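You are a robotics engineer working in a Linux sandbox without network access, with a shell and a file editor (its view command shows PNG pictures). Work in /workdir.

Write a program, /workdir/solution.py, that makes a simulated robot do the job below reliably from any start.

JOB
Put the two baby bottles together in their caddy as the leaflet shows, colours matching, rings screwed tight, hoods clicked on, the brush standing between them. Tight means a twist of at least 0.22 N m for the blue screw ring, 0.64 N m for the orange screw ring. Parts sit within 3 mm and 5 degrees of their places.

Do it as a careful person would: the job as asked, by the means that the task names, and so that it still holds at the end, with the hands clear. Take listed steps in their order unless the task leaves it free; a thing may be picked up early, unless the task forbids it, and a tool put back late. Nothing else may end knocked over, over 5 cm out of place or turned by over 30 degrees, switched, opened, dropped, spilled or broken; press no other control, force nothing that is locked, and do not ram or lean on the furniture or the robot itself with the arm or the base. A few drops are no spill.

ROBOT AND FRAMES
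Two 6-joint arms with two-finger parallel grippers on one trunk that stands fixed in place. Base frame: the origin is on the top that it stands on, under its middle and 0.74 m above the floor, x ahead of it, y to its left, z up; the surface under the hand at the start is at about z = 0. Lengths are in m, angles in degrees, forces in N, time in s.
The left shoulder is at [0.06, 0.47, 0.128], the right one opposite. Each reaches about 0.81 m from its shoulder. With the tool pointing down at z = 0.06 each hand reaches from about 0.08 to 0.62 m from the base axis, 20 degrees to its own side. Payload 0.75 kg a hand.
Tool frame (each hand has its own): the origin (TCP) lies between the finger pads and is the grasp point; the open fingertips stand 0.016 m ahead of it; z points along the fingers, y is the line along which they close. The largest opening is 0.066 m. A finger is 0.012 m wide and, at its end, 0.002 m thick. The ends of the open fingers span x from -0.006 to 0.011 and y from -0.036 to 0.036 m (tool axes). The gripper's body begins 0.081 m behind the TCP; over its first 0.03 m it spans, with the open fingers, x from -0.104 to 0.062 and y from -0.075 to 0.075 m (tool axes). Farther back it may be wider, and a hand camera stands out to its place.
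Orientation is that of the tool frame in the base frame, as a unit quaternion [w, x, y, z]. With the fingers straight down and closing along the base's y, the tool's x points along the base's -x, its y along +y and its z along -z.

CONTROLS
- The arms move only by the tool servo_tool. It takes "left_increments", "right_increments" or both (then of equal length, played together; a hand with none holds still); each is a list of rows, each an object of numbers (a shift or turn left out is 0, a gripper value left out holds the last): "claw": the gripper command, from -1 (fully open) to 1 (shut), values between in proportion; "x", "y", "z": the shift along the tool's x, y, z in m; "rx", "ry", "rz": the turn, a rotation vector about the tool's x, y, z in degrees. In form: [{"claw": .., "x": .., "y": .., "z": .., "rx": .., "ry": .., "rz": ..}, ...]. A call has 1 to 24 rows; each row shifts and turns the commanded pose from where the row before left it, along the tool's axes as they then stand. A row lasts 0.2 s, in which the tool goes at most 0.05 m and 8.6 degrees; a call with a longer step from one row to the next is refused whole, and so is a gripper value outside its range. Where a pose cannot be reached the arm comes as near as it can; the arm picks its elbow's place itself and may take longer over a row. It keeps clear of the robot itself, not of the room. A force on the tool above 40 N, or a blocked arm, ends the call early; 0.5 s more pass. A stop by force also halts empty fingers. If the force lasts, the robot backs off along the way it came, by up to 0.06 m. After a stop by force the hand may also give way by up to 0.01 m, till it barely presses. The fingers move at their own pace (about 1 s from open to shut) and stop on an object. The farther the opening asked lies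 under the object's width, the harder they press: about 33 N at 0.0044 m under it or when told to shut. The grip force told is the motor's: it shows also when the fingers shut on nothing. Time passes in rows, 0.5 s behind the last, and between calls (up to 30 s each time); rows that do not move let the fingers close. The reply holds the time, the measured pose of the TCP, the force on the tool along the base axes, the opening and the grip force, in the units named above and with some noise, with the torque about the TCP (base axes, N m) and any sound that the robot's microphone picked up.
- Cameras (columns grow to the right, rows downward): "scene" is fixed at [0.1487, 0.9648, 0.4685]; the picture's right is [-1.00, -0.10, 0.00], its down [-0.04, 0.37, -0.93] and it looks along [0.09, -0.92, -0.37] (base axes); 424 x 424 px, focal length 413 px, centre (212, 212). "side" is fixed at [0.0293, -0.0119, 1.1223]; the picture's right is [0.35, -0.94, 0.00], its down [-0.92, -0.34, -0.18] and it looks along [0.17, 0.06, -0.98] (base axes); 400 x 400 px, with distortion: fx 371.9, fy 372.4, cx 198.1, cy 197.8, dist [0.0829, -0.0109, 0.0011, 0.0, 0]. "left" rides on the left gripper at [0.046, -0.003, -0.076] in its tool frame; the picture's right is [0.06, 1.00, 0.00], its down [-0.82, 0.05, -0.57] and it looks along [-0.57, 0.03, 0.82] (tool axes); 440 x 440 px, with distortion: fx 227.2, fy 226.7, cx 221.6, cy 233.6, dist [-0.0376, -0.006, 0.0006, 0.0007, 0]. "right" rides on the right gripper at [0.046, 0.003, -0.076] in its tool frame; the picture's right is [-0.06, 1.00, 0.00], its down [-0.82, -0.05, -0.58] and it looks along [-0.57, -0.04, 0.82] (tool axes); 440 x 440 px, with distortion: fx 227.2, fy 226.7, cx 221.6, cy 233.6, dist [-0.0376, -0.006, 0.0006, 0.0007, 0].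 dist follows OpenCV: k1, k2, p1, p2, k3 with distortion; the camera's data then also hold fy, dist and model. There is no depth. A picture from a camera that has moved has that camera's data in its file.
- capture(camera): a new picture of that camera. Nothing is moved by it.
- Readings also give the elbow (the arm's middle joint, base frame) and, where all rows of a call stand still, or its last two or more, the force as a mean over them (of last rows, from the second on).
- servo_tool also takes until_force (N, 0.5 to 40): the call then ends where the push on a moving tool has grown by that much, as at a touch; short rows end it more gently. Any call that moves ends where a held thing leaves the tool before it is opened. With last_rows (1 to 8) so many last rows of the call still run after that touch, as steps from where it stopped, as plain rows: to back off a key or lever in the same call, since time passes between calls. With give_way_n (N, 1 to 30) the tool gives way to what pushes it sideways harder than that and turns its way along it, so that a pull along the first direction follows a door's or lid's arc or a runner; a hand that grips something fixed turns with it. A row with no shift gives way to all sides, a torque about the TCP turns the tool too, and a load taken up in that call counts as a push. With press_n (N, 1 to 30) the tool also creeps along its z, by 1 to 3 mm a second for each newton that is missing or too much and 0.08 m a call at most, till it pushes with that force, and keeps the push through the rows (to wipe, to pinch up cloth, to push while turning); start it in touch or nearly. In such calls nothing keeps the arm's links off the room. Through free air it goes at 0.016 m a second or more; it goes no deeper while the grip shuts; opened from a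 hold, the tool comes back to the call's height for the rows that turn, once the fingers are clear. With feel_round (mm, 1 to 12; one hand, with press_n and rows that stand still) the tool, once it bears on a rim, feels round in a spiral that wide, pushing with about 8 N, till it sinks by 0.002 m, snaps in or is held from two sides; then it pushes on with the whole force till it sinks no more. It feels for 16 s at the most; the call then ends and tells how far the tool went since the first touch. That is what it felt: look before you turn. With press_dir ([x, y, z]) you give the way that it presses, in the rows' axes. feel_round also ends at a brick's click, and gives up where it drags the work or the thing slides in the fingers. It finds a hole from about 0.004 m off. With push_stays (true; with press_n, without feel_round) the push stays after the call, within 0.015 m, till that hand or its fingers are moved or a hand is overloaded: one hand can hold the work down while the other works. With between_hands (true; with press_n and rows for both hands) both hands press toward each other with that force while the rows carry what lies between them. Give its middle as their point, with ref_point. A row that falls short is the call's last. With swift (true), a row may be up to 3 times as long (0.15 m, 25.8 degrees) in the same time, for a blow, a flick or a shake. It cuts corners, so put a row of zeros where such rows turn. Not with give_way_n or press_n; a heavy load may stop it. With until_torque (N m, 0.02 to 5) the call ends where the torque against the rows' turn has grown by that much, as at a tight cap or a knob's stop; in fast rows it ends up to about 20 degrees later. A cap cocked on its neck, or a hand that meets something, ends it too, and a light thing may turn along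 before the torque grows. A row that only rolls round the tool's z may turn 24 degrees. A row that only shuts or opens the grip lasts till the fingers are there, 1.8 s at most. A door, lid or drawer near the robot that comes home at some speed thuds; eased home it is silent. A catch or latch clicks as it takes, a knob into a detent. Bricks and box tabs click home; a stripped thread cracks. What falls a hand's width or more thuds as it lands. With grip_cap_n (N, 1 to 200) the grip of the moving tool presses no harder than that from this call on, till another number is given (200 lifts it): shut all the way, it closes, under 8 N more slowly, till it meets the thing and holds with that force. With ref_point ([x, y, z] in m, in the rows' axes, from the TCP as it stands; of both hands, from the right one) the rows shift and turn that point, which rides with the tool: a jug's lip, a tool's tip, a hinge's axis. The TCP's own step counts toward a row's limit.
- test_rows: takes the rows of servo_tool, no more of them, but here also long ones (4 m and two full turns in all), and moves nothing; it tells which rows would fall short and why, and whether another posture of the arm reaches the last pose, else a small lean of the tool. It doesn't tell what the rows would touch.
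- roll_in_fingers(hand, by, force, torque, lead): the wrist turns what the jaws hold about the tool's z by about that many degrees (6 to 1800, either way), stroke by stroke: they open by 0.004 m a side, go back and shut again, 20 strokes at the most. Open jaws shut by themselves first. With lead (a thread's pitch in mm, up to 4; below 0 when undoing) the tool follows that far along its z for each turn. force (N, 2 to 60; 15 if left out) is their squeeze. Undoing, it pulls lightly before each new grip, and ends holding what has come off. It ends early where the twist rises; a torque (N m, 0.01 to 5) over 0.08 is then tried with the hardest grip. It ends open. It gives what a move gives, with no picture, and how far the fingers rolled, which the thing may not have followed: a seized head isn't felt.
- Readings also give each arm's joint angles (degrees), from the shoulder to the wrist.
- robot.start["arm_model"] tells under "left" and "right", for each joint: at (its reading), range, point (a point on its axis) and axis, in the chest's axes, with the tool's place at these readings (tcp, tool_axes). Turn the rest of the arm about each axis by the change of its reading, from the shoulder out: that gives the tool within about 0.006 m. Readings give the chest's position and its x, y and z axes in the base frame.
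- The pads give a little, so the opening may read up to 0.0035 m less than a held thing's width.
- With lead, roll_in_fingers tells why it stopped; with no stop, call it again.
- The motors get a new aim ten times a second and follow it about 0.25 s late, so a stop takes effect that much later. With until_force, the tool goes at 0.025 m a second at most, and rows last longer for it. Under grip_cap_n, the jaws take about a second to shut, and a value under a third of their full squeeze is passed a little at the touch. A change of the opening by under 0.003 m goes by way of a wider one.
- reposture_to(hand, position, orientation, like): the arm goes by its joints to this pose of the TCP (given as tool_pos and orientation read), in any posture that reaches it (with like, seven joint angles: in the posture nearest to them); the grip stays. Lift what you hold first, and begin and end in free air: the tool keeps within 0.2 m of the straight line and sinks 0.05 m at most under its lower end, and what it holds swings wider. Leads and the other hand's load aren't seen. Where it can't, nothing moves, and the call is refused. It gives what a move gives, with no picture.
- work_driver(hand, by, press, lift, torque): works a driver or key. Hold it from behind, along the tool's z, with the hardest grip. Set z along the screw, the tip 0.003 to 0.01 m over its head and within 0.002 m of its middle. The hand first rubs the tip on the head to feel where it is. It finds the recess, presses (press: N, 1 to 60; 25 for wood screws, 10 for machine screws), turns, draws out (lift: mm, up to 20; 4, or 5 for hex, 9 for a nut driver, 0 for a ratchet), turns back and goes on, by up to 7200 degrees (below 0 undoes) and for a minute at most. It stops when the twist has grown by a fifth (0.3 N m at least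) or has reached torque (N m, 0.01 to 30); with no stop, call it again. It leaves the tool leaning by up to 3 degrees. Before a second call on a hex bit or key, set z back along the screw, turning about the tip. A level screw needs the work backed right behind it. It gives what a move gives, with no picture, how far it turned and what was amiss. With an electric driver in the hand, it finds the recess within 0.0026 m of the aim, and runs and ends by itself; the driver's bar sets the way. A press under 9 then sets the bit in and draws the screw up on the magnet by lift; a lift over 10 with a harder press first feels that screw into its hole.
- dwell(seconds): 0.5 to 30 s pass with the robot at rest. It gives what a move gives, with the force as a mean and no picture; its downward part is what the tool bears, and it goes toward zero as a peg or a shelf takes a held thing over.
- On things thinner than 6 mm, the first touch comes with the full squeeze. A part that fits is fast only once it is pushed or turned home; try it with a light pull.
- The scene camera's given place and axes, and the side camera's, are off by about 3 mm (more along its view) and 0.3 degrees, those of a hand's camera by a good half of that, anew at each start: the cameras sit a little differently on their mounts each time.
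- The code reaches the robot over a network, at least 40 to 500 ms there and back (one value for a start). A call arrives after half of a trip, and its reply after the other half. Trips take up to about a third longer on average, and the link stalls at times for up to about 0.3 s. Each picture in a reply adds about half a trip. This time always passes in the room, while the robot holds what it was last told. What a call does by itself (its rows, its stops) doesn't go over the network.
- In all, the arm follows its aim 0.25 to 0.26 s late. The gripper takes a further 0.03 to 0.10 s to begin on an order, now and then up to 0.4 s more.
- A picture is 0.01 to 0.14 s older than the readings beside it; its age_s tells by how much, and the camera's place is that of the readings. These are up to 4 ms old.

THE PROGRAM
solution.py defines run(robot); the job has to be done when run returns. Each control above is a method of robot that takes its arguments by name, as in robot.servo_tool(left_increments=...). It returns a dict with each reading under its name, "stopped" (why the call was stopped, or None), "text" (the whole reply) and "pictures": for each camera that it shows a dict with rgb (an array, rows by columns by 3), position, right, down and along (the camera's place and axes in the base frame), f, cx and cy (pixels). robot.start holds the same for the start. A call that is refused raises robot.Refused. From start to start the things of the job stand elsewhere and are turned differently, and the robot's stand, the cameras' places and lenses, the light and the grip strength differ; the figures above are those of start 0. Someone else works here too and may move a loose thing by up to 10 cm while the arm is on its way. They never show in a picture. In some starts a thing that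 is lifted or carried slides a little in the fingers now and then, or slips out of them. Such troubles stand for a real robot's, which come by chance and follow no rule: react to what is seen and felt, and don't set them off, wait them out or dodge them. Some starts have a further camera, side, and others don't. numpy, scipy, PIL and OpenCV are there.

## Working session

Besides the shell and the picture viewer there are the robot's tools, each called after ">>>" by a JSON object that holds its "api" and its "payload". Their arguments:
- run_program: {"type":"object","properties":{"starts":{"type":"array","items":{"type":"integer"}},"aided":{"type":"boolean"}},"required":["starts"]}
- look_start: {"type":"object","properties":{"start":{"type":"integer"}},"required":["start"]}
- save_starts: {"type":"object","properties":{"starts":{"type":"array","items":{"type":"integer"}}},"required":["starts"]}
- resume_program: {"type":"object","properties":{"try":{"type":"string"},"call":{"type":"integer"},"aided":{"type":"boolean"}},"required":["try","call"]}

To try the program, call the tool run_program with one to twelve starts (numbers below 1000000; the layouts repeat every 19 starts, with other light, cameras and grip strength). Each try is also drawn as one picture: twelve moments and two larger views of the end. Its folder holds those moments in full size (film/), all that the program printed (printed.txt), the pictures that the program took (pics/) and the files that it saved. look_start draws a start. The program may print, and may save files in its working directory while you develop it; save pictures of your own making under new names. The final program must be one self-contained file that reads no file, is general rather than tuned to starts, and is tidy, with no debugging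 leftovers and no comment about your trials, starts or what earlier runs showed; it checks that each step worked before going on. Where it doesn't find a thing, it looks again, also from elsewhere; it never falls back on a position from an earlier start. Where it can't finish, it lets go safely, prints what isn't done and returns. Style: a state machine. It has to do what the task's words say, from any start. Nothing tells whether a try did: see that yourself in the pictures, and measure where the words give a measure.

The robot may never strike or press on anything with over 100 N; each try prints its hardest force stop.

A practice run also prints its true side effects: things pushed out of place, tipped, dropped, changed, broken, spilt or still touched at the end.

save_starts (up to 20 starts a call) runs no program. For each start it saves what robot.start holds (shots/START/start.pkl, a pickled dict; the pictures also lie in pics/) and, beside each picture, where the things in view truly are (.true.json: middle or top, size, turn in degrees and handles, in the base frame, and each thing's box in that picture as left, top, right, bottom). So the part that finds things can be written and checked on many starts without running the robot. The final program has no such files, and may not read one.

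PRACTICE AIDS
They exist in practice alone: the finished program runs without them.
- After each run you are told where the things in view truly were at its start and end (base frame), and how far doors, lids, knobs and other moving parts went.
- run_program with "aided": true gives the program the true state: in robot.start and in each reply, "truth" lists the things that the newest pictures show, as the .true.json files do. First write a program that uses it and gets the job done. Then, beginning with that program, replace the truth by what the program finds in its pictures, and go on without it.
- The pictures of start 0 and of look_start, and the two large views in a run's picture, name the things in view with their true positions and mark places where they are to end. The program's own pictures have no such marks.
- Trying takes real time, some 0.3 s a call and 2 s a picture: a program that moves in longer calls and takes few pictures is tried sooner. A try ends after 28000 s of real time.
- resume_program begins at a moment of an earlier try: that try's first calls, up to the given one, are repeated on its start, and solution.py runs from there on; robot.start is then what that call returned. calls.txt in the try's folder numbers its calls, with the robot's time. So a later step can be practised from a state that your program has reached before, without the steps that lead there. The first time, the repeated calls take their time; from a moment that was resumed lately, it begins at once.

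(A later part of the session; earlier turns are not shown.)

```bash
cd /workdir; cat src/c_shapes.py src/d_space.py src/e_view.py
```

```text
# -------------------------------------------------------------------------------------- shapes


class Lathe:
    """A round shape from its profile: (radius, height) in mm, from the foot upward.

    Each of the pieces names the first and last profile point of a convex part of the solid;
    lying names the two that it rests on when it has fallen; its colour ends at the coloured height.
    """

    def __init__(self, profile, pieces, lying=None, coloured=np.inf):
        self.profile = np.array(profile, float) / 1000
        self.height, self.radius = self.profile[-1, 1], self.profile[:, 0].max()
        self.lying, self.coloured = lying, coloured / 1000
        self.pieces = [self.bounding_planes(self.profile[a:b + 1]) for a, b in pieces]
        closed = np.vstack([[0, self.profile[0, 1]], self.profile, [0, self.profile[-1, 1]]])
        steps = np.diff(closed, axis=0)
        self.slopes = np.arctan2(-steps[:, 0], steps[:, 1])

    @staticmethod
    def bounding_planes(profile):
        slopes = {0.0} | {round(float(np.arctan2(a[0] - b[0], b[1] - a[1])), 1)
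                          for a, b in zip(profile, profile[1:]) if b[1] - a[1] > 0.004}
        planes = [[0, 0, 1, profile[:, 1].max()], [0, 0, -1, -profile[:, 1].min()]]
        for slope in slopes:
            c, s = np.cos(slope), np.sin(slope)
            planes += [[c * np.cos(a), c * np.sin(a), s, (profile @ [c, s]).max()] for a in np.arange(12) * np.pi / 6]
        return np.array(planes)

    @functools.lru_cache(None)
    def marks(self, spacing):
        """Points spread along the flanks (radius, height, slope) and around the rims."""
        flanks, rims = [], []
        for a, b, slope in zip(self.profile, self.profile[1:], self.slopes[1:]):
            count = int(round(norm(b - a) / spacing)) * (np.cos(slope) > 1e-3)
            flanks += [(*(a + (b - a) * (i + 0.5) / count), slope) for i in range(count)]
        for (r, h), below, above in zip(self.profile, self.slopes, self.slopes[1:]):
            count = int(2 * np.pi * r / spacing) * (above > below)
            rims += [(r, h, (i + 0.5) * 2 * np.pi / count, below, above) for i in range(count)]
        return np.reshape(flanks, (-1, 3)).T, np.reshape(rims, (-1, 5)).T

    def outline(self, eye, spacing):
        """Points and normals where rays from the eye graze the shape, all in its own frame."""
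        distance, bearing = max(np.hypot(eye[0], eye[1]), 1e-6), np.arctan2(eye[1], eye[0])
        (r, h, slope), rims = self.marks(1.25 ** round(np.log(spacing) / np.log(1.25)))
        c = (r + np.tan(slope) * (h - eye[2])) / distance
        flank = np.array([r, h, np.arccos(np.clip(c, -1, 1)), slope])[:, np.abs(c) < 1]
        r, h, around, below, above = rims
        slope = np.arctan((distance * np.cos(around) - r) / (h - eye[2] + 1e-9))
        rim = np.array([r, h, around, slope])[:, (slope > below) & (slope < above)]
        r, h, around, slope = np.hstack([flank, flank * [[1], [1], [-1], [1]], rim])
        c, s = np.cos(around + bearing), np.sin(around + bearing)
        points, normals = np.array([r * c, r * s, h]).T, np.array([np.cos(slope) * c, np.cos(slope) * s, np.sin(slope)]).T
        outermost = ~self.pierced(eye, points + 0.0008 * normals) & (h < self.coloured)
        return points[outermost], normals[outermost]

    def pierced(self, eye, points):
        """Which of the rays from the eye through the points meet the shape."""
        rays = points - eye
        crossings = eye[:2] + ((self.profile[:, 1] - eye[2]) / (rays[:, 2:] + 1e-9))[..., None] * rays[:, None, :2]
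        nearest = eye - rays * (rays[:, :2] @ eye[:2] / (norm(rays[:, :2]) ** 2 + 1e-12))[:, None]
        return (norm(crossings) < self.profile[:, 0]).any(1) | (norm(nearest[:, :2]) < self.radius_at(nearest[:, 2]))

    def radius_at(self, height):
        return np.interp(height, self.profile[:, 1] + 1e-9 * np.arange(len(self.profile)), self.profile[:, 0], 0, 0)

    def lowest(self, axis):
        """How far the shape reaches below its foot when its axis points this way."""
        return float((self.profile @ [norm(axis[:2]), -axis[2]]).max())

    def balls(self):
        """Balls that roughly fill the shape, as rows of x, y, z, radius."""
        balls = []
        for h in np.linspace(0.004, self.height - 0.004, int(self.height / 0.014) + 2):
            r = max(self.radius_at(h - 0.004), self.radius_at(h + 0.004), 0.006)
            balls += [[0, 0, h, r]] if r < 0.01 else [[*((r - 0.007) * flat(a))[:2], h, 0.007] for a in np.arange(8) * np.pi / 4]
        return np.array(balls)


class Block:
    """A convex prism: a section in y and z (mm, anticlockwise), drawn out along x."""

    def __init__(self, length, section):
        section, half = np.array(section, float) / 1000, length / 2000
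        self.height, self.radius = section[:, 1].max(), half
        steps = unit(np.roll(section, -1, 0) - section)
        sides = np.c_[np.zeros(len(section)), steps[:, 1], -steps[:, 0]]
        ends = np.array([[1.0, 0, 0], [-1.0, 0, 0]])
        self.pieces = [np.c_[np.vstack([sides, ends]), np.r_[np.sum(sides[:, 1:] * section, 1), half, half]]]
        self.edges = []
        for i, (a, b) in enumerate(zip(section, np.roll(section, -1, 0))):
            self.edges.append((np.r_[-half, a], np.r_[half, a], sides[i - 1], sides[i]))
            self.edges += [(np.r_[end[0] * half, a], np.r_[end[0] * half, b], sides[i], end) for end in ends]

    def outline(self, eye, spacing):
        points, normals = [], []
        for a, b, one, other in self.edges:
            if (one @ (eye - a)) * (other @ (eye - a)) < 0:
                count = max(2, int(norm(b - a) / spacing / 2))
                normal = unit(cross(b - a, eye - a))
                points.append(a + np.outer((np.arange(count) + 0.5) / count, b - a))
                normals.append(np.tile(normal * np.sign(normal @ (one + other)), (count, 1)))
        return np.vstack(points), np.vstack(normals)


SHAPES = {
    "bottle": Lathe([(24.6, 0), (27.1, 4), (27.1, 93), (21.6, 102), (21.6, 118)], [(0, 3), (3, 4)], lying=(1, 2)),
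    "tube": Lathe([(3.8, 0), (3.8, 56), (17, 56), (17, 62), (21, 62), (21, 71), (11.5, 71), (11.5, 75)],
                  [(0, 1), (2, 3), (4, 5), (6, 7)], lying=(0, 4)),
    "teat": Lathe([(21, 0), (21, 3), (16.8, 3), (16.8, 15), (14.8, 21.5), (6.5, 28), (5.5, 32), (6.3, 38), (4, 44)],
                  [(0, 1), (2, 5), (5, 8)], lying=(1, 7)),
    "ring": Lathe([(27.7, 0), (27.7, 19.5), (25.3, 19.5), (25.3, 28)], [(0, 1), (2, 3)], lying=(0, 1)),
    "hood": Lathe([(28, 0), (28, 18), (23.7, 37), (14.2, 50)], [(0, 3)], lying=(1, 2)),
    "brush": Lathe([(7.6, 0), (7.6, 109), (2, 115), (9, 116), (9, 152)], [(0, 2), (3, 4)], lying=(0, 3), coloured=110),
    "print": Lathe([(30, 0), (30, 0.5)], [(0, 1)]),
    "caddy": Block(220, [(-42, 0), (42, 0), (42, 30), (-42, 30)]),
    "stand": Block(150, [(-28, 0), (28, 0), (28, 70), (-28, 70)]),
    "leaflet": Block(420, [(-96, 0), (96, 0), (62, 265)]),
    "trunk": Lathe([(50, 0), (50, 40), (36, 60), (36, 120)], [(0, 2), (2, 3)]),
    "pole": Lathe([(26, 0), (26, 700)], [(0, 1)]),
    "arm base": Lathe([(105, 0), (105, 22), (68, 22), (68, 190)], [(0, 1), (2, 3)]),
}


class Thing:
    """Something on the table, with the place of its foot and its axes once it is found."""

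    def __init__(self, kind, colour=None, foot=None, axes=None):
        self.kind, self.colour, self.shape = kind, colour, SHAPES[kind]
        self.foot, self.axes = foot, np.eye(3) if axes is None else axes

    def __str__(self):
        return f"{self.colour} {self.kind}"

    @property
    def axis(self):
        return self.axes[:, 2]

    @property
    def middle(self):
        return self.foot + self.axis * self.shape.height / 2

    def centre_at(self, height):
        return self.foot + self.axis * (height - self.foot[2]) / self.axis[2]

    def at(self, foot, axes=None):
        return Thing(self.kind, self.colour, foot, self.axes if axes is None else axes)

    def move_to(self, pose):
        self.foot, self.axes = pose.foot, pose.axes


class Solids:
    """The convex pieces of some things, for distances and lines of sight."""

    def __init__(self, things):
        pieces = [(piece[:, :3] @ t.axes.T, piece[:, 3], t.foot) for t in things for piece in t.shape.pieces]
        self.normals = np.vstack([normals for normals, _, _ in pieces]).astype(np.float32)
        self.offsets = np.concatenate([offsets + normals @ foot for normals, offsets, foot in pieces]).astype(np.float32)
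        self.starts = np.cumsum([0] + [len(offsets) for _, offsets, _ in pieces[:-1]])

    def heights(self, points):
        return self.normals @ points.T.astype(np.float32) - self.offsets[:, None]

    def distance(self, points):
        return np.maximum.reduceat(self.heights(points), self.starts).min(0)

    def hide(self, eye, points, margin=0.0):
        """Which of the points cannot be seen from the eye."""
        near, far = self.heights(eye[None]) - margin, self.heights(points) - margin
        crossing = near / np.where(np.abs(near - far) < 1e-9, 1e-9, near - far)
        entry = np.where(near > 0, np.where(far > 0, 2.0, crossing), 0.0)
        leave = np.where((near <= 0) & (far > 0), crossing, 1.0)
        return (np.maximum.reduceat(entry, self.starts) < np.minimum.reduceat(leave, self.starts)).any(0)


FIXTURES = [Thing("trunk", foot=np.zeros(3)), Thing("pole", foot=np.array([0.0, 0.0, 0.08]), axes=about_y(-18 * DEG)),
            *(Thing("arm base", foot=SHOULDER[side] * [1, 1, 0]) for side in SIDES)]

FINGER_BALLS = np.array([(x, y, z, r) for xs, y, z, r in (
    ((-2, 2.5, 7), 2, 13.5, 2.5), ((-2, 7), 4, 6, 4), ((-3, 7), 6.5, -3, 6.5), ((-6, 9), 11, -14, 10),
    ((-11, 11), 13, -28, 12), ((-16, 16), 15, -45, 13), ((-10, 10), 17, -60, 14)) for x in xs]) / 1000
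BRACKET_BALLS = np.array([(-58, 0, -120, 22)] + [(x, y, z, 20) for x, z in ((-82, -114), (-102, -108)) for y in (-10, 10)]) / 1000
PALM_BALLS = np.array([(x, y, -83, 18) for x in (-9, 6) for y in range(-63, 64, 21)] + [
    (-14, 0, -112, 36), (49, 0, -79, 14), (30, 0, -82, 10), (0, 0, -145, 30), (0, 0, -175, 32), (0, 0, -200, 36)]) / 1000
LINK_RADII = np.r_[0.045, 0.045, np.linspace(0.05, 0.032, 8)]
LINKS = len(LINK_RADII)
BRACKET = slice(LINKS, LINKS + len(BRACKET_BALLS))
FINGERS = slice(BRACKET.stop + len(PALM_BALLS), BRACKET.stop + len(PALM_BALLS) + 2 * len(FINGER_BALLS))


def hand_balls(gap):
    """Balls that cover a hand, in its tool frame: first the bracket, last the fingers."""
    finger = FINGER_BALLS + [0, gap / 2, 0, 0]
    return np.vstack([BRACKET_BALLS, PALM_BALLS, finger, finger * [1, -1, 1, 1]])


def placed(balls, p, R):
    return np.c_[balls[:, :3] @ R.T + p, balls[:, 3]]


def arm_balls(chain, q, hand):
    """Balls that cover an arm in the base frame: first its long links, then those of the hand."""
    elbow, wrist, p, R, _ = chain.links(q)
    centres = np.vstack([elbow + np.outer([0.4, 0.2], chain.shoulder - elbow), elbow + np.outer(np.linspace(0, 0.88, 8), wrist - elbow)])
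    return np.vstack([np.c_[centres, LINK_RADII], placed(hand, p, R)])


def ball_gaps(a, b):
    return norm(a[..., :, None, :3] - b[..., None, :, :3]) - a[..., :, None, 3] - b[..., None, :, 3]


# ------------------------------------------------------------------------------------ planning

TRANSIT_MARGIN = 0.03
JOINT_LEVER = np.array([0.55, 0.55, 0.45, 0.22, 0.22, 0.12])


def mirrored(side, q):
    """A posture given for the left arm, for the arm of this side."""
    return q if side == "left" else q * [-1, 1, 1, -1, 1, -1]


def travel(a, b):
    """Roughly how far the hand sweeps between two postures."""
    return float(norm((b - a) * JOINT_LEVER))


def raised(q, by):
    """The posture leaned back at the shoulder, with the hand turned as little as may be."""
    higher = np.clip(q + np.array([0, -1, 0.35, 0, 0.65, 0]) * by, JOINT_LOW + 0.03, JOINT_HIGH - 0.03)
    if outreach(higher) < min(0.1, outreach(q) - 0.001):
        return raised(q, by / 2)
    higher[4] = max(higher[4], STRAIGHT_WRIST) if q[4] > 0 else min(higher[4], -STRAIGHT_WRIST)
    return higher


class Space:
    """The room that one arm has among the things, the fixtures, the table and the other arm."""

    def __init__(self, chain, hand, things, other):
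        self.chain, self.hand, self.other = chain, hand, other
        self.solids = Solids(FIXTURES + things)

    def gaps(self, postures, table=False):
        """For each posture and each ball of the arm, the distance to the nearest obstacle."""
        balls = np.array([arm_balls(self.chain, q, self.hand) for q in postures])
        gaps = self.solids.distance(balls[..., :3].reshape(-1, 3)).reshape(balls.shape[:2])
        gaps = (np.minimum(gaps, balls[..., 2]) if table else gaps) - balls[..., 3]
        centre = balls[..., :3].mean((0, 1))
        reach = norm(balls[..., :3] - centre).max() + 0.2
        near = self.other[norm(self.other[:, :3] - centre) < reach]
        if len(near):
            gaps = np.minimum(gaps, ball_gaps(balls, near).min(-1) - 0.005)
        gaps[:, BRACKET] = np.minimum(gaps[:, BRACKET], ball_gaps(balls[:, BRACKET], balls[:, :LINKS]).min(-1) + TRANSIT_MARGIN)
        return gaps

    def shortfall(self, corners):
        """How far a way falls short of the margin, which grows with the distance from its ends."""
        path, distances = [corners[0]], [0.0]
        for a, b in zip(corners, corners[1:]):
            count = int(travel(a, b) / 0.025) + 1
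            path += [a + (b - a) * (i + 1) / count for i in range(count)]
            distances += [distances[-1] + travel(a, b) * (i + 1) / count for i in range(count)]
        if min(map(outreach, path)) < 0.05:
            return np.inf
        gaps, distances = self.gaps(path, table=True).min(1), np.array(distances)
        wanted = np.minimum(gaps[0] + 0.15 * distances, gaps[-1] + 0.15 * (distances[-1] - distances))
        if gaps.min() < min(0.01, gaps[0] - 0.002, gaps[-1] - 0.002):
            return np.inf
        return (np.minimum(wanted - 0.002, TRANSIT_MARGIN) - gaps).max()

    def route(self, start, goal):
        """The corners of a free way from one posture to another, or None."""
        lifts = np.array([8, 18, 32]) * DEG
        options = [[]] + [[raised(start + (goal - start) * t, by)] for t in (0, 0.5, 1) for by in lifts]
        options += [[raised(start, a), raised(goal, b)] for a in lifts for b in lifts]
        for by in lifts[1:]:
            a, b = raised(start, by), raised(goal, by)
            high = raised(np.r_[(a[0] + b[0]) / 2, np.array([-20, 85]) * DEG, (a[3:] + b[3:]) / 2], 0)
            options += [[a, high, b], [a, np.r_[a[:5], b[5]], b], [a, np.r_[b[:5], a[5]], b],
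                        [a, np.r_[a[0], high[1:3], a[3:]], np.r_[b[0], high[1:3], b[3:]], b]]
        ways = sorted(([start, *vias, goal] for vias in options), key=lambda w: sum(map(travel, w, w[1:])))
        best, least = None, np.inf
        for way in ways:
            shortfall = self.shortfall(way)
            if shortfall <= 0:
                return way[1:]
            if shortfall < least:
                best, least = way[1:], shortfall
        return best


# -------------------------------------------------------------------------------------- vision

TABLE_SPOTS = np.array([[x, y, 0.0] for x in np.arange(0, 0.46, 0.015) for y in np.arange(-0.45, 0.46, 0.015)])
STAR = unit(np.array([v for v in itertools.product((-1, 0, 1), repeat=3) if any(v)], float))

# Against the table's grey: the hues of a colour (degrees), and the saturations where it begins and ends.
COLOURS = {"blue": (105, 165, 0.11, 9), "green": (-172, -135, 0.14, 9), "purple": (30, 70, 0.25, 9),
           "orange": (-66, -5, 0.2, 9), "wood": (-78, -56, 0.3, 1.2), "cream": (-100, -56, 0.08, 0.47)}


def ramp(values, middle, width):
    return np.clip((values - middle) / width + 0.5, 0, 1)


def chroma(rgb):
    level = np.log(rgb + 8)
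    return level[..., ::2] - level[..., 1:2]


def sample(image, pixels):
    """The image's values at an array of (column, row) positions."""
    listed = pixels.reshape(-1, 2).astype(np.float32)
    rows = listed[None] if 0 < len(listed) < 30000 else np.resize(listed, (len(listed) // 1024 + 1, 1024, 2))
    values = cv2.remap(image, rows, None, cv2.INTER_LINEAR, borderMode=cv2.BORDER_CONSTANT)
    return values.reshape(-1, *image.shape[2:])[:len(listed)].reshape(pixels.shape[:-1] + image.shape[2:])


class View:
    """A picture of a hand camera, with the place that it was taken from."""

    def __init__(self, picture, side, joints, gap, errors):
        self.side, self.joints = side, joints
        self.rgb = picture["rgb"].astype(np.float32)
        self.focal = np.array([picture["f"], picture.get("fy", picture["f"])])
        self.centre = np.array([picture["cx"], picture["cy"]]) - 0.5
        self.dist = np.array(picture.get("dist", np.zeros(5)), float)
        p, R = Chain(side).pose(joints)
        axes = Rotation.from_matrix(np.array([picture["right"], picture["down"], picture["along"]]).T).as_matrix()
        self.mount = R.T @ (picture["position"] - p), R.T @ axes
        self.place(errors)
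        self.open = self.beside_fingers(gap)
        darkest = self.rgb.min(2)
        self.grey, self.colours = np.zeros(2), {}
        self.tints = self.rgb @ np.array([[0.1, 0.1, 0.1], [0.7, -0.7, 0], [0.4, 0.4, -0.8]], np.float32).T
        self.white = darkest / np.percentile(darkest[self.open > 0], 90)

    def place(self, errors):
        """Corrects the camera's place by the errors of its arm."""
        self.tool = p, R = Chain(self.side, errors[12:]).pose(self.joints + errors[:6])
        self.eye, self.axes = p + R @ (self.mount[0] + errors[9:12]), R @ turn(errors[6:9]) @ self.mount[1]

    def project(self, points):
        local = (points - self.eye) @ self.axes
        depth = np.maximum(local[..., 2], 1e-4)
        x, y = local[..., 0] / depth, local[..., 1] / depth
        k1, k2, p1, p2, k3 = self.dist
        r2 = np.minimum(x * x + y * y, 3.0)
        radial = 1 + r2 * (k1 + r2 * (k2 + r2 * k3))
        return np.stack([x * radial + 2 * p1 * x * y + p2 * (r2 + 2 * x * x),
                         y * radial + 2 * p2 * x * y + p1 * (r2 + 2 * y * y)], -1) * self.focal + self.centre

    def rays(self, pixels):
        normalised = (pixels - self.centre) / self.focal
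        straight = cv2.undistortPoints(normalised.reshape(-1, 1, 2), np.eye(3), self.dist).reshape(-1, 2)
        return unit(np.c_[straight, np.ones(len(straight))] @ self.axes.T)

    def beside_fingers(self, gap):
        """A mask of the picture that is one where no finger stands in the way."""
        mask = np.zeros(self.rgb.shape[:2], np.uint8)
        mask[3:-3, 3:-3] = 1
        for finger in np.split(placed(hand_balls(gap)[-2 * len(FINGER_BALLS):], *self.tool), 2):
            for a in range(0, len(finger) - 3, 2):
                balls = finger[a:a + 5]
                rims = self.project(balls[:, None, :3] + balls[:, None, 3:] * STAR).reshape(-1, 2)
                cv2.fillConvexPoly(mask, cv2.convexHull(np.clip(rims, -2000, 2000).astype(np.int32)), 0)
        return mask.astype(np.float32)

    def table_chroma(self):
        pixels = self.project(TABLE_SPOTS)
        return chroma(sample(self.rgb, pixels[sample(self.open, pixels) > 0.99]))

    def colour(self, name):
        """How well each pixel matches a colour, from nought to one."""
        if name not in self.colours:
            first, last, weakest, strongest = COLOURS[name]
            red, blue = np.moveaxis(chroma(cv2.GaussianBlur(self.rgb, (0, 0), 0.6)) - self.grey, -1, 0)
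            hue, saturation = np.arctan2(blue, red) / DEG, np.hypot(red, blue)
            match = ramp(hue, first, 8) * ramp(-hue, -last, 8) * ramp(saturation, weakest, 0.6 * weakest)
            match *= ramp(-saturation, -strongest, 0.1) * ramp(self.rgb.max(2), 30, 20)
            self.colours[name] = (match * self.open).astype(np.float32)
        return self.colours[name]

    def edge_lines(self, points, tangents, normals):
        """Where points of an edge lie in the picture, and the picture's directions across it."""
        pixels, onward, outside = self.project(np.array([points, points + 1e-4 * tangents, points + 1e-4 * normals]))
        along = unit(onward - pixels)
        across = along[:, ::-1] * [-1, 1]
        return pixels, across * np.sign(np.sum((outside - pixels) * across, 1))[:, None]
```

```bash
cd /workdir; cat src/f_calib.py src/g_find.py
```

```text
WELL_OFFSET = {"blue": -0.068, "orange": 0.068}
CADDY_TOP = 0.03
ERROR_SPREAD = np.r_[np.array([0.7, 0.4, 0.3, 2.5, 1.5, 2.5, 0.15, 0.15, 0.15]) * DEG, [0.0015] * 3,
                     0.0045, 0.003, 0.001, 0.3 * DEG, 0.3 * DEG]
READING_SPREAD = np.full(6, 0.06 * DEG)


def caddy_lines():
    """The edges on the caddy's top: points, normals out of its white face, and their bias in pixels."""
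    points, normals = [], []
    circles = [(x, radius, out, 48) for x in WELL_OFFSET.values() for radius, out in ((0.0363, -1), (0.03185, 1))]
    for x, radius, out, count in circles + [(0.0, 0.0081, -1, 14)]:
        around = np.array([flat(2 * np.pi * i / count) for i in range(count)])
        points.append([x, 0, CADDY_TOP + (0.0004 if x else 0)] + radius * around)
        normals.append(out * around)
    round_ones = sum(map(len, points))
    for sign in (1, -1):
        points += [np.linspace([-0.105, sign * 0.0419, CADDY_TOP], [0.105, sign * 0.0419, CADDY_TOP], 36),
                   np.linspace([sign * 0.1098, -0.038, CADDY_TOP], [sign * 0.1098, 0.038, CADDY_TOP], 16)]
        normals += [np.tile([0.0, sign, 0], (36, 1)), np.tile([sign, 0.0, 0], (16, 1))]
    points = np.vstack(points)
    return points, np.vstack(normals), np.where(np.arange(len(points)) < round_ones, -0.2, 0.26)


CADDY_POINTS, CADDY_NORMALS, CADDY_BIAS = caddy_lines()


def annulus(inner, outer, cell):
    reach = int(outer / cell) + 1
    radius = np.hypot(*np.mgrid[-reach:reach + 1, -reach:reach + 1]) * cell
    kernel = ((radius >= inner) & (radius <= outer)).astype(np.float32)
    return kernel / kernel.sum()


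def well_rings(view, cell=0.003):
    """Where the blue and the orange ring of the caddy seem to lie, seen from above, or None."""
    grid = np.moveaxis(np.mgrid[-0.02:0.55:cell, -0.42:0.42:cell, CADDY_TOP:1:1][..., 0], 0, -1)
    pixels = view.project(grid)
    rgb = sample(view.rgb, pixels)
    known = sample(view.open, pixels) * (unit(view.eye - grid)[..., 2] > 0.5)
    if known.sum() < 2000:
        return None
    tint = (rgb[..., 0] - rgb[..., 2]) / (rgb[..., 0] + rgb[..., 2] + 30)
    tint -= np.median(tint[known > 0.5])
    peaks = []
    for sign in (-1, 1):
        strength = (np.clip(sign * tint - 0.05, 0, 0.25) * known).astype(np.float32)
        ring, inside, outside = (cv2.filter2D(strength, -1, annulus(a, b, cell)) for a, b in ((0.03, 0.038), (0, 0.024), (0.043, 0.048)))
        score = ring - 2 * inside - outside
        best = (score == cv2.dilate(score, np.ones((11, 11)))) & (score > 0.03)
        peaks.append(list(zip(score[best], grid[best])))
    pairs = [(min(a, b), one, other) for a, one in peaks[0] for b, other in peaks[1] if abs(norm(one - other) - 0.136) < 0.014]
    return np.array(max(pairs, key=lambda pair: pair[0])[1:]) if pairs else None


def steepest(profiles, steps, reach):
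    """Where each profile falls most steeply, near its middle by preference, and by how much."""
    falls, steps = profiles[:, :-4] - profiles[:, 4:], steps[2:-2]
    best = np.argmax(falls * np.exp(-0.5 * (steps / (1.3 * reach)) ** 2), 1)
    inner = np.clip(best, 1, len(steps) - 2)
    a, b, c = (falls[np.arange(len(falls)), inner + i] for i in (-1, 0, 1))
    shift = np.clip(0.5 * (a - c) / np.minimum(a - 2 * b + c, -1e-9), -1, 1)
    return steps[inner] + shift * (steps[1] - steps[0]), np.where(best == inner, b, 0)


def caddy_edges(view, caddy, reach, drift=0, solids=None):
    """The caddy's edges near where they are expected: which ones, their pixels and directions.

    The last value tells how many of them should be in sight.
    """
    points = CADDY_POINTS @ caddy.axes.T + caddy.foot
    tangents = cross(UP, CADDY_NORMALS) @ caddy.axes.T
    pixels, across = view.edge_lines(points, tangents, CADDY_NORMALS @ caddy.axes.T)
    seen = np.ones(len(points), bool) if solids is None else ~solids.hide(view.eye, points + 0.001 * UP, 0.002)
    if drift:
        shifted = pixels + np.mgrid[-drift:drift + 1, -drift:drift + 1].reshape(2, -1, 1).transpose(1, 2, 0)
        falls = np.clip(sample(view.white, shifted - across) - sample(view.white, shifted + across), -0.3, 0.3)
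        pixels = shifted[np.argmax((falls * sample(view.open, shifted) * seen).sum(1))]
    steps = np.arange(-reach - 1, reach + 1.01, 0.5)
    offsets, falls = steepest(sample(view.white, pixels[:, None] + steps[:, None] * across[:, None]), steps, reach)
    pixels = pixels + (offsets - CADDY_BIAS)[:, None] * across
    seen &= sample(view.open, pixels) > 0.99
    found = seen & (falls > 0.15)
    return found, pixels[found], across[found], seen.sum()


def caddy_at(place):
    return Thing("caddy", foot=np.array([place[0], place[1], 0.0]), axes=about_z(place[2]))


def slopes_of(function, x, steps):
    """A function's values and their derivatives."""
    values = function(x)
    return values, np.array([(function(x + step) - values) / step.sum() for step in np.diag(steps)]).T


def caddy_misses(view, place, points, pixels, across):
    caddy = caddy_at(place)
    return np.sum((view.project(points @ caddy.axes.T + caddy.foot) - pixels) * across, 1)


def tracked_caddy(caddy, views, solids):
    """Fits the caddy near where it was. Returns it, the edge points that fit and those in sight."""
    start = place = np.r_[caddy.foot[:2], np.arctan2(caddy.axes[1, 0], caddy.axes[0, 0])]
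    stiffness = np.array([0.004, 0.004, 1.5 * DEG]) ** -2
    for reach, drift, noise in ((2, 4, 1.0), (2, 0, 0.6), (1.5, 0, 0.4)):
        H, g, fitting, in_sight = np.diag(stiffness), stiffness * (place - start), 0, 0
        for view in views:
            found, pixels, across, seen = caddy_edges(view, caddy_at(place), reach, drift, solids)
            r, J = slopes_of(lambda x: caddy_misses(view, x, CADDY_POINTS[found], pixels, across), place, np.full(3, 1e-5))
            weight = 0.2 / (noise ** 2 + r ** 2)
            H, g = H + J.T * weight @ J, g + J.T * weight @ r
            fitting, in_sight = fitting + np.sum(np.abs(r) < 0.8), in_sight + seen
        place = place - np.linalg.solve(H, g)
    return caddy_at(place), fitting, in_sight


class Calibration:
    """Fits the errors of both arms and the caddy's place to all pictures that show the caddy."""

    def __init__(self, views):
        self.views = views
        self.spread = np.r_[ERROR_SPREAD, ERROR_SPREAD, 1.0, 1.0, 10.0, np.tile(READING_SPREAD, len(views))]
        self.x = np.zeros(len(self.spread))
        self.caddy, self.errors, self.support = None, None, {}

    def columns(self, i):
        first = 17 * SIDES.index(self.views[i].side)
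        return np.r_[first:first + 17, 34:37, 37 + 6 * i:43 + 6 * i]

    def unknowns(self, i):
        """The arm's errors at one view, followed by the caddy's place."""
        x = self.x[self.columns(i)]
        return np.r_[x[:6] + x[20:], x[6:20]]

    def adjust(self, sightings, noise):
        """One robust least-squares step on sightings: points of the caddy, pixels, directions."""
        H, g = np.diag(self.spread ** -2), self.x / self.spread ** 2
        for i, (points, pixels, across) in sightings.items():
            def misses(x, view=self.views[i]):
                view.place(x[:17])
                return caddy_misses(view, x[17:], points, pixels, across)
            r, J = slopes_of(misses, self.unknowns(i), np.full(20, 1e-5))
            J, weight = np.c_[J, J[:, :6]], 1 / (noise ** 2 + r ** 2 / 2)
            H[np.ix_(self.columns(i), self.columns(i))] += J.T * weight @ J
            g[self.columns(i)] += J.T * weight @ r
            self.support[i] = int((np.abs(r) < 2 * noise).sum())
        self.x -= np.linalg.solve(H, g)
        self.caddy = caddy_at(self.x[34:37])
        self.errors = dict(zip(SIDES, np.split(self.x[:34], 2)))
        for i, view in enumerate(self.views):
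            view.place(self.unknowns(i)[:17])

    def solve(self):
        """Returns whether both arms saw the caddy often enough."""
        for view in self.views:
            view.place(np.zeros(17))
        rings = {i: pair for i, pair in enumerate(map(well_rings, self.views)) if pair is not None}
        if not rings:
            return False
        usual = max(rings.values(), key=lambda a: sum(norm(a - b).max() < 0.06 for b in rings.values()))
        self.x[34:37] = *usual.mean(0)[:2], np.arctan2(*(usual[1] - usual[0])[1::-1])
        centres = np.repeat([[x, 0, CADDY_TOP] for x in WELL_OFFSET.values()], 2, 0)
        sightings = {i: (centres, np.repeat(self.views[i].project(pair), 2, 0), np.tile(np.eye(2), (2, 1)))
                     for i, pair in rings.items() if norm(pair - usual).max() < 0.08}
        for noise in (20, 8, 3, 1.5):
            self.adjust(sightings, noise)
        for reach, drift, noise in ((2, 9, 1.0), (2, 4, 0.7), (2, 2, 0.5), (1.5, 0, 0.3), (1.5, 0, 0.25)):
            edges = {i: caddy_edges(view, self.caddy, reach, drift) for i, view in enumerate(self.views)}
            self.support = {}
            for _ in range(2):
                self.adjust({i: (CADDY_POINTS[found], *rest) for i, (found, *rest, _) in edges.items() if found.sum() > 90}, noise)
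        return all(sum(count > 100 for i, count in self.support.items() if self.views[i].side == side) >= 4 for side in SIDES)


ON_TABLE = np.array([0.02, 0.02, 1e-5, 1e-4, 1e-4, 0.4])
ABOUT_ON_TABLE = np.array([0.02, 0.02, 0.001, 0.006, 0.006, 0.4])
LOOSELY = np.array([0.01, 0.01, 0.006, 0.05, 0.05, 0.05])
IN_HAND = np.array([0.002, 0.0005, 0.002, 0.005, 0.04, 0.005])
SURELY_HELD = 0.3
PROBE_HEIGHTS = (0.013, 0.03, 0.064, 0.092)


def outline_in(view, thing, solids, spacing):
    """The visible outline of a thing: its points, their pixels and the directions out of it."""
    scale = norm(thing.middle - view.eye) / view.focal[0]
    points, normals = thing.shape.outline((view.eye - thing.foot) @ thing.axes, spacing * scale)
    points, normals = points @ thing.axes.T + thing.foot, normals @ thing.axes.T
    if not len(points):
        return points, np.zeros((0, 2)), np.zeros((0, 2))
    pixels, across = view.edge_lines(points, unit(cross(points - view.eye, normals)), normals)
    seen = np.flatnonzero((sample(view.open, pixels) > 0.99) & ~solids.hide(view.eye, points + 0.001 * normals))
    seen = seen[np.unique(pixels[seen] // spacing @ [1, 1000], return_index=True)[1]]
    return points[seen], pixels[seen], across[seen]


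def best_views(views, point, count):
    """The nearest views that have the point in the open."""
    showing = [view for view in views if sample(view.open, view.project(point + 0.02 * STAR)).mean() > 0.4]
    return sorted(showing, key=lambda view: norm(view.eye - point))[:count]


def slid_into_colour(thing, views, solids, reach, count=5, plane=np.eye(3)[:2]):
    """Slides a thing in a plane until its outline best encloses its colour; with a score."""
    shifts = np.mgrid[-count:count + 1, -count:count + 1].reshape(2, -1).T * reach / count
    total, number = np.zeros(len(shifts)), np.zeros(len(shifts))
    for view in views:
        scale = norm(thing.middle - view.eye) / view.focal[0]
        points, pixels, across = outline_in(view, thing, solids, max(3.0, 0.005 / scale))
        if len(points):
            moves = view.project(points + 0.004 * plane[:, None]) - pixels
            pixels, gap = pixels + np.tensordot(shifts / 0.004, moves, 1), across * max(2.0, 0.7 * reach / count / scale)
            colour = view.colour(thing.colour)
            total += (sample(colour, pixels - gap) - sample(colour, pixels + gap)).sum(1)
            number += len(points)
    scores = total / (number + 10)
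    return thing.at(thing.foot + shifts[scores.argmax()] @ plane), scores.max()


def colour_edges(view, colour, pixels, across, reach):
    """For each pixel: the offset to the colour's edge, how clear it is, and how well its sides match."""
    steps = np.arange(-reach - 3, reach + 3.01, 0.5)
    spots = pixels[:, None] + steps[:, None] * across[:, None]
    along = across[:, None, ::-1] * [1, -1]
    tints = sum(sample(view.tints, spots + shift * along) for shift in (-1, 0, 1)) / 3
    match, steps = sample(view.colour(colour), spots), steps[6:-6]
    change = norm(tints[:, 8:-4] - tints[:, 4:-8]) * (sample(view.open, spots[:, 10:-2]) > 0.99)
    fitting = (0.1 + 0.9 * match[:, 2:-10]) * (1 - 0.7 * match[:, 12:])
    peaks = np.pad((change[:, 1:-1] >= change[:, :-2]) & (change[:, 1:-1] > change[:, 2:]), ((0, 0), (1, 1)))
    merit = peaks * fitting * np.minimum(change, 10 + 0.2 * change)
    best = np.clip(np.argmax(merit * np.exp(-0.5 * (steps / (1.2 * reach)) ** 2), 1), 1, len(steps) - 2)
    rows = np.arange(len(pixels))
    a, b, c = (change[rows, best + i] for i in (-1, 0, 1))
    offsets = steps[best] + 0.5 * np.clip(0.5 * (a - c) / np.minimum(a - 2 * b + c, -1e-6), -1, 1)
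    return offsets, np.clip(merit[rows, best] / 6 - 0.15, 0, 1), np.minimum(1.6 * fitting[rows, best], 1)


def fitted(thing, views, solids, spread, reaches=(4, 2.5, 2, 2), frame=np.eye(3)):
    """Fits a thing's outline to the edges in the views, shifting and turning it within the spread.

    Returns it with its support: the share of its visible outline that lies on an edge.
    """
    x, pivot, start, support = np.zeros(6), thing.middle, thing, 0.0
    for reach in reaches:
        H, g, hits, shown = np.diag(spread ** -2.0), x / spread ** 2, 0.0, 12
        for view in views:
            points, pixels, across = outline_in(view, thing, solids, 2.0)
            if len(points) < 5:
                continue
            offsets, clear, matching = colour_edges(view, thing.colour, pixels, across, reach)
            blur = max(0.7, 0.0005 * view.focal[0] / norm(thing.middle - view.eye))
            pull = np.sum((view.project(points + 1e-5 * np.eye(3)[:, None]) - pixels) * across, -1).T / 1e-5
            J = np.hstack([pull @ frame, cross(points - thing.middle, pull) @ frame])
            weight = 0.3 * clear / ((reach / 4) ** 2 + offsets ** 2)
            H, g = H + J.T * weight @ J, g - J.T * weight @ offsets
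            hits, shown = hits + np.sum(clear * matching * np.exp(-0.5 * (offsets / blur) ** 2)), shown + len(points)
        x, support = x - np.linalg.solve(H, g), hits / shown
        swing = turn(frame @ x[3:])
        thing = start.at(pivot + frame @ x[:3] + swing @ (start.foot - pivot), swing @ start.axes)
    return thing, support


def colour_spots(colour, views, centre, reach, solids=None, heights=PROBE_HEIGHTS, cell=0.006):
    """Places on the table above which most of the views see a colour, the likeliest first."""
    low, high = np.maximum(centre[:2] - reach, [-0.1, -0.6]), np.minimum(centre[:2] + reach, [0.7, 0.6])
    spots = []
    for height in heights:
        grid = np.moveaxis(np.mgrid[low[0]:high[0]:cell, low[1]:high[1]:cell, height:1:1][..., 0], 0, -1)
        votes, voters = np.zeros(grid.shape[:2], np.float32), np.full(grid.shape[:2], 0.02 * len(views) ** 1.5, np.float32)
        for view in views:
            pixels, weight = view.project(grid), np.minimum(0.4 / norm(grid - view.eye), 1.3) ** 2
            votes += weight * sample(view.colour(colour), pixels)
            voters += weight * sample(view.open, pixels)
        share = cv2.GaussianBlur(votes / voters, (0, 0), 0.009 / cell) - cv2.GaussianBlur(votes / voters, (0, 0), 0.045 / cell)
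        peaks = (share == cv2.dilate(share, np.ones((7, 7)))) & (share > 0.12)
        spots += zip(share[peaks], grid[peaks])
    distinct = []
    for _, spot in sorted(spots, key=lambda s: -s[0]):
        if all(norm(spot[:2] - other[:2]) > 0.018 for other in distinct) and (solids is None or solids.distance(spot[None])[0] > 0):
            distinct.append(spot)
    return distinct


def resting(part, spot, axis):
    """The part at rest on the table with its middle above the spot."""
    foot = spot - axis * part.shape.height / 2
    return part.at(np.r_[foot[:2], part.shape.lowest(axis)], aligning(UP, axis))


def rest_axes(part, fallen):
    """The directions that a part's axis can have on the table."""
    if not fallen:
        return [UP]
    (r0, h0), (r1, h1) = part.shape.profile[list(part.shape.lying)]
    rise = np.arctan2(r1 - r0, h1 - h0)
    return [-UP] * (part.kind != "brush") + [np.cos(rise) * flat(a) + np.sin(rise) * UP for a in np.arange(0, 360, 20) * DEG]


def guesses_at(part, spot, fallen):
    """The poses worth trying for a part at a spot, each with the freedom it has."""
    guesses = [(resting(part, spot, axis), ON_TABLE) for axis in rest_axes(part, fallen)]
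    if part.kind == "tube" and not fallen:
        guesses.append((part.at(np.r_[spot[:2], 0.011]), LOOSELY))
    if part.kind == "brush" and not fallen:
        guesses = [(part.at(np.r_[spot[:2], 0.006]), ON_TABLE)]
    return guesses


def best_fit(guesses, views, solids, reach=0.024):
    """The best of some guessed poses of a thing after fitting it, with its support."""
    views = best_views(views, guesses[0][0].middle, 8)
    rough = [(*slid_into_colour(thing, views[:5], solids, reach), spread) for thing, spread in guesses]
    best = None, 0.0
    for thing, score, spread in sorted(rough, key=lambda r: -r[1])[:3]:
        if score > 0.12:
            for finer in (reach, reach, reach / 6) if thing.kind == "stand" else (reach / 6,):
                thing, _ = slid_into_colour(thing, views, solids, finer, 4)
            best = max(best, fitted(thing, views, solids, spread), key=lambda fit: fit[1])
    return best


def held_fit(part, view, solids):
    """Fits a part between the fingers, where it may have slid or swung; with its support."""
    p, R = view.tool
    best = fitted(part, [view], solids, IN_HAND, (6, 4, 2.5, 2), R)
    if best[1] < SURELY_HELD:
        swings = [turn(R[:, 1] * angle) for angle in np.arange(-40, 41, 10) * DEG]
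        rough = [slid_into_colour(part.at(p + swing @ (part.foot - p), swing @ part.axes), [view], solids, 0.014, 7, R.T[::2]) for swing in swings]
        for pose, _ in sorted(rough, key=lambda r: -r[1])[:3]:
            pose, support = fitted(pose, [view], solids, 2 * IN_HAND, (8, 6, 4, 2.5, 2), R)
            best = (pose, support) if support > max(best[1] + 0.05, SURELY_HELD + 0.15) else best
    return best
```

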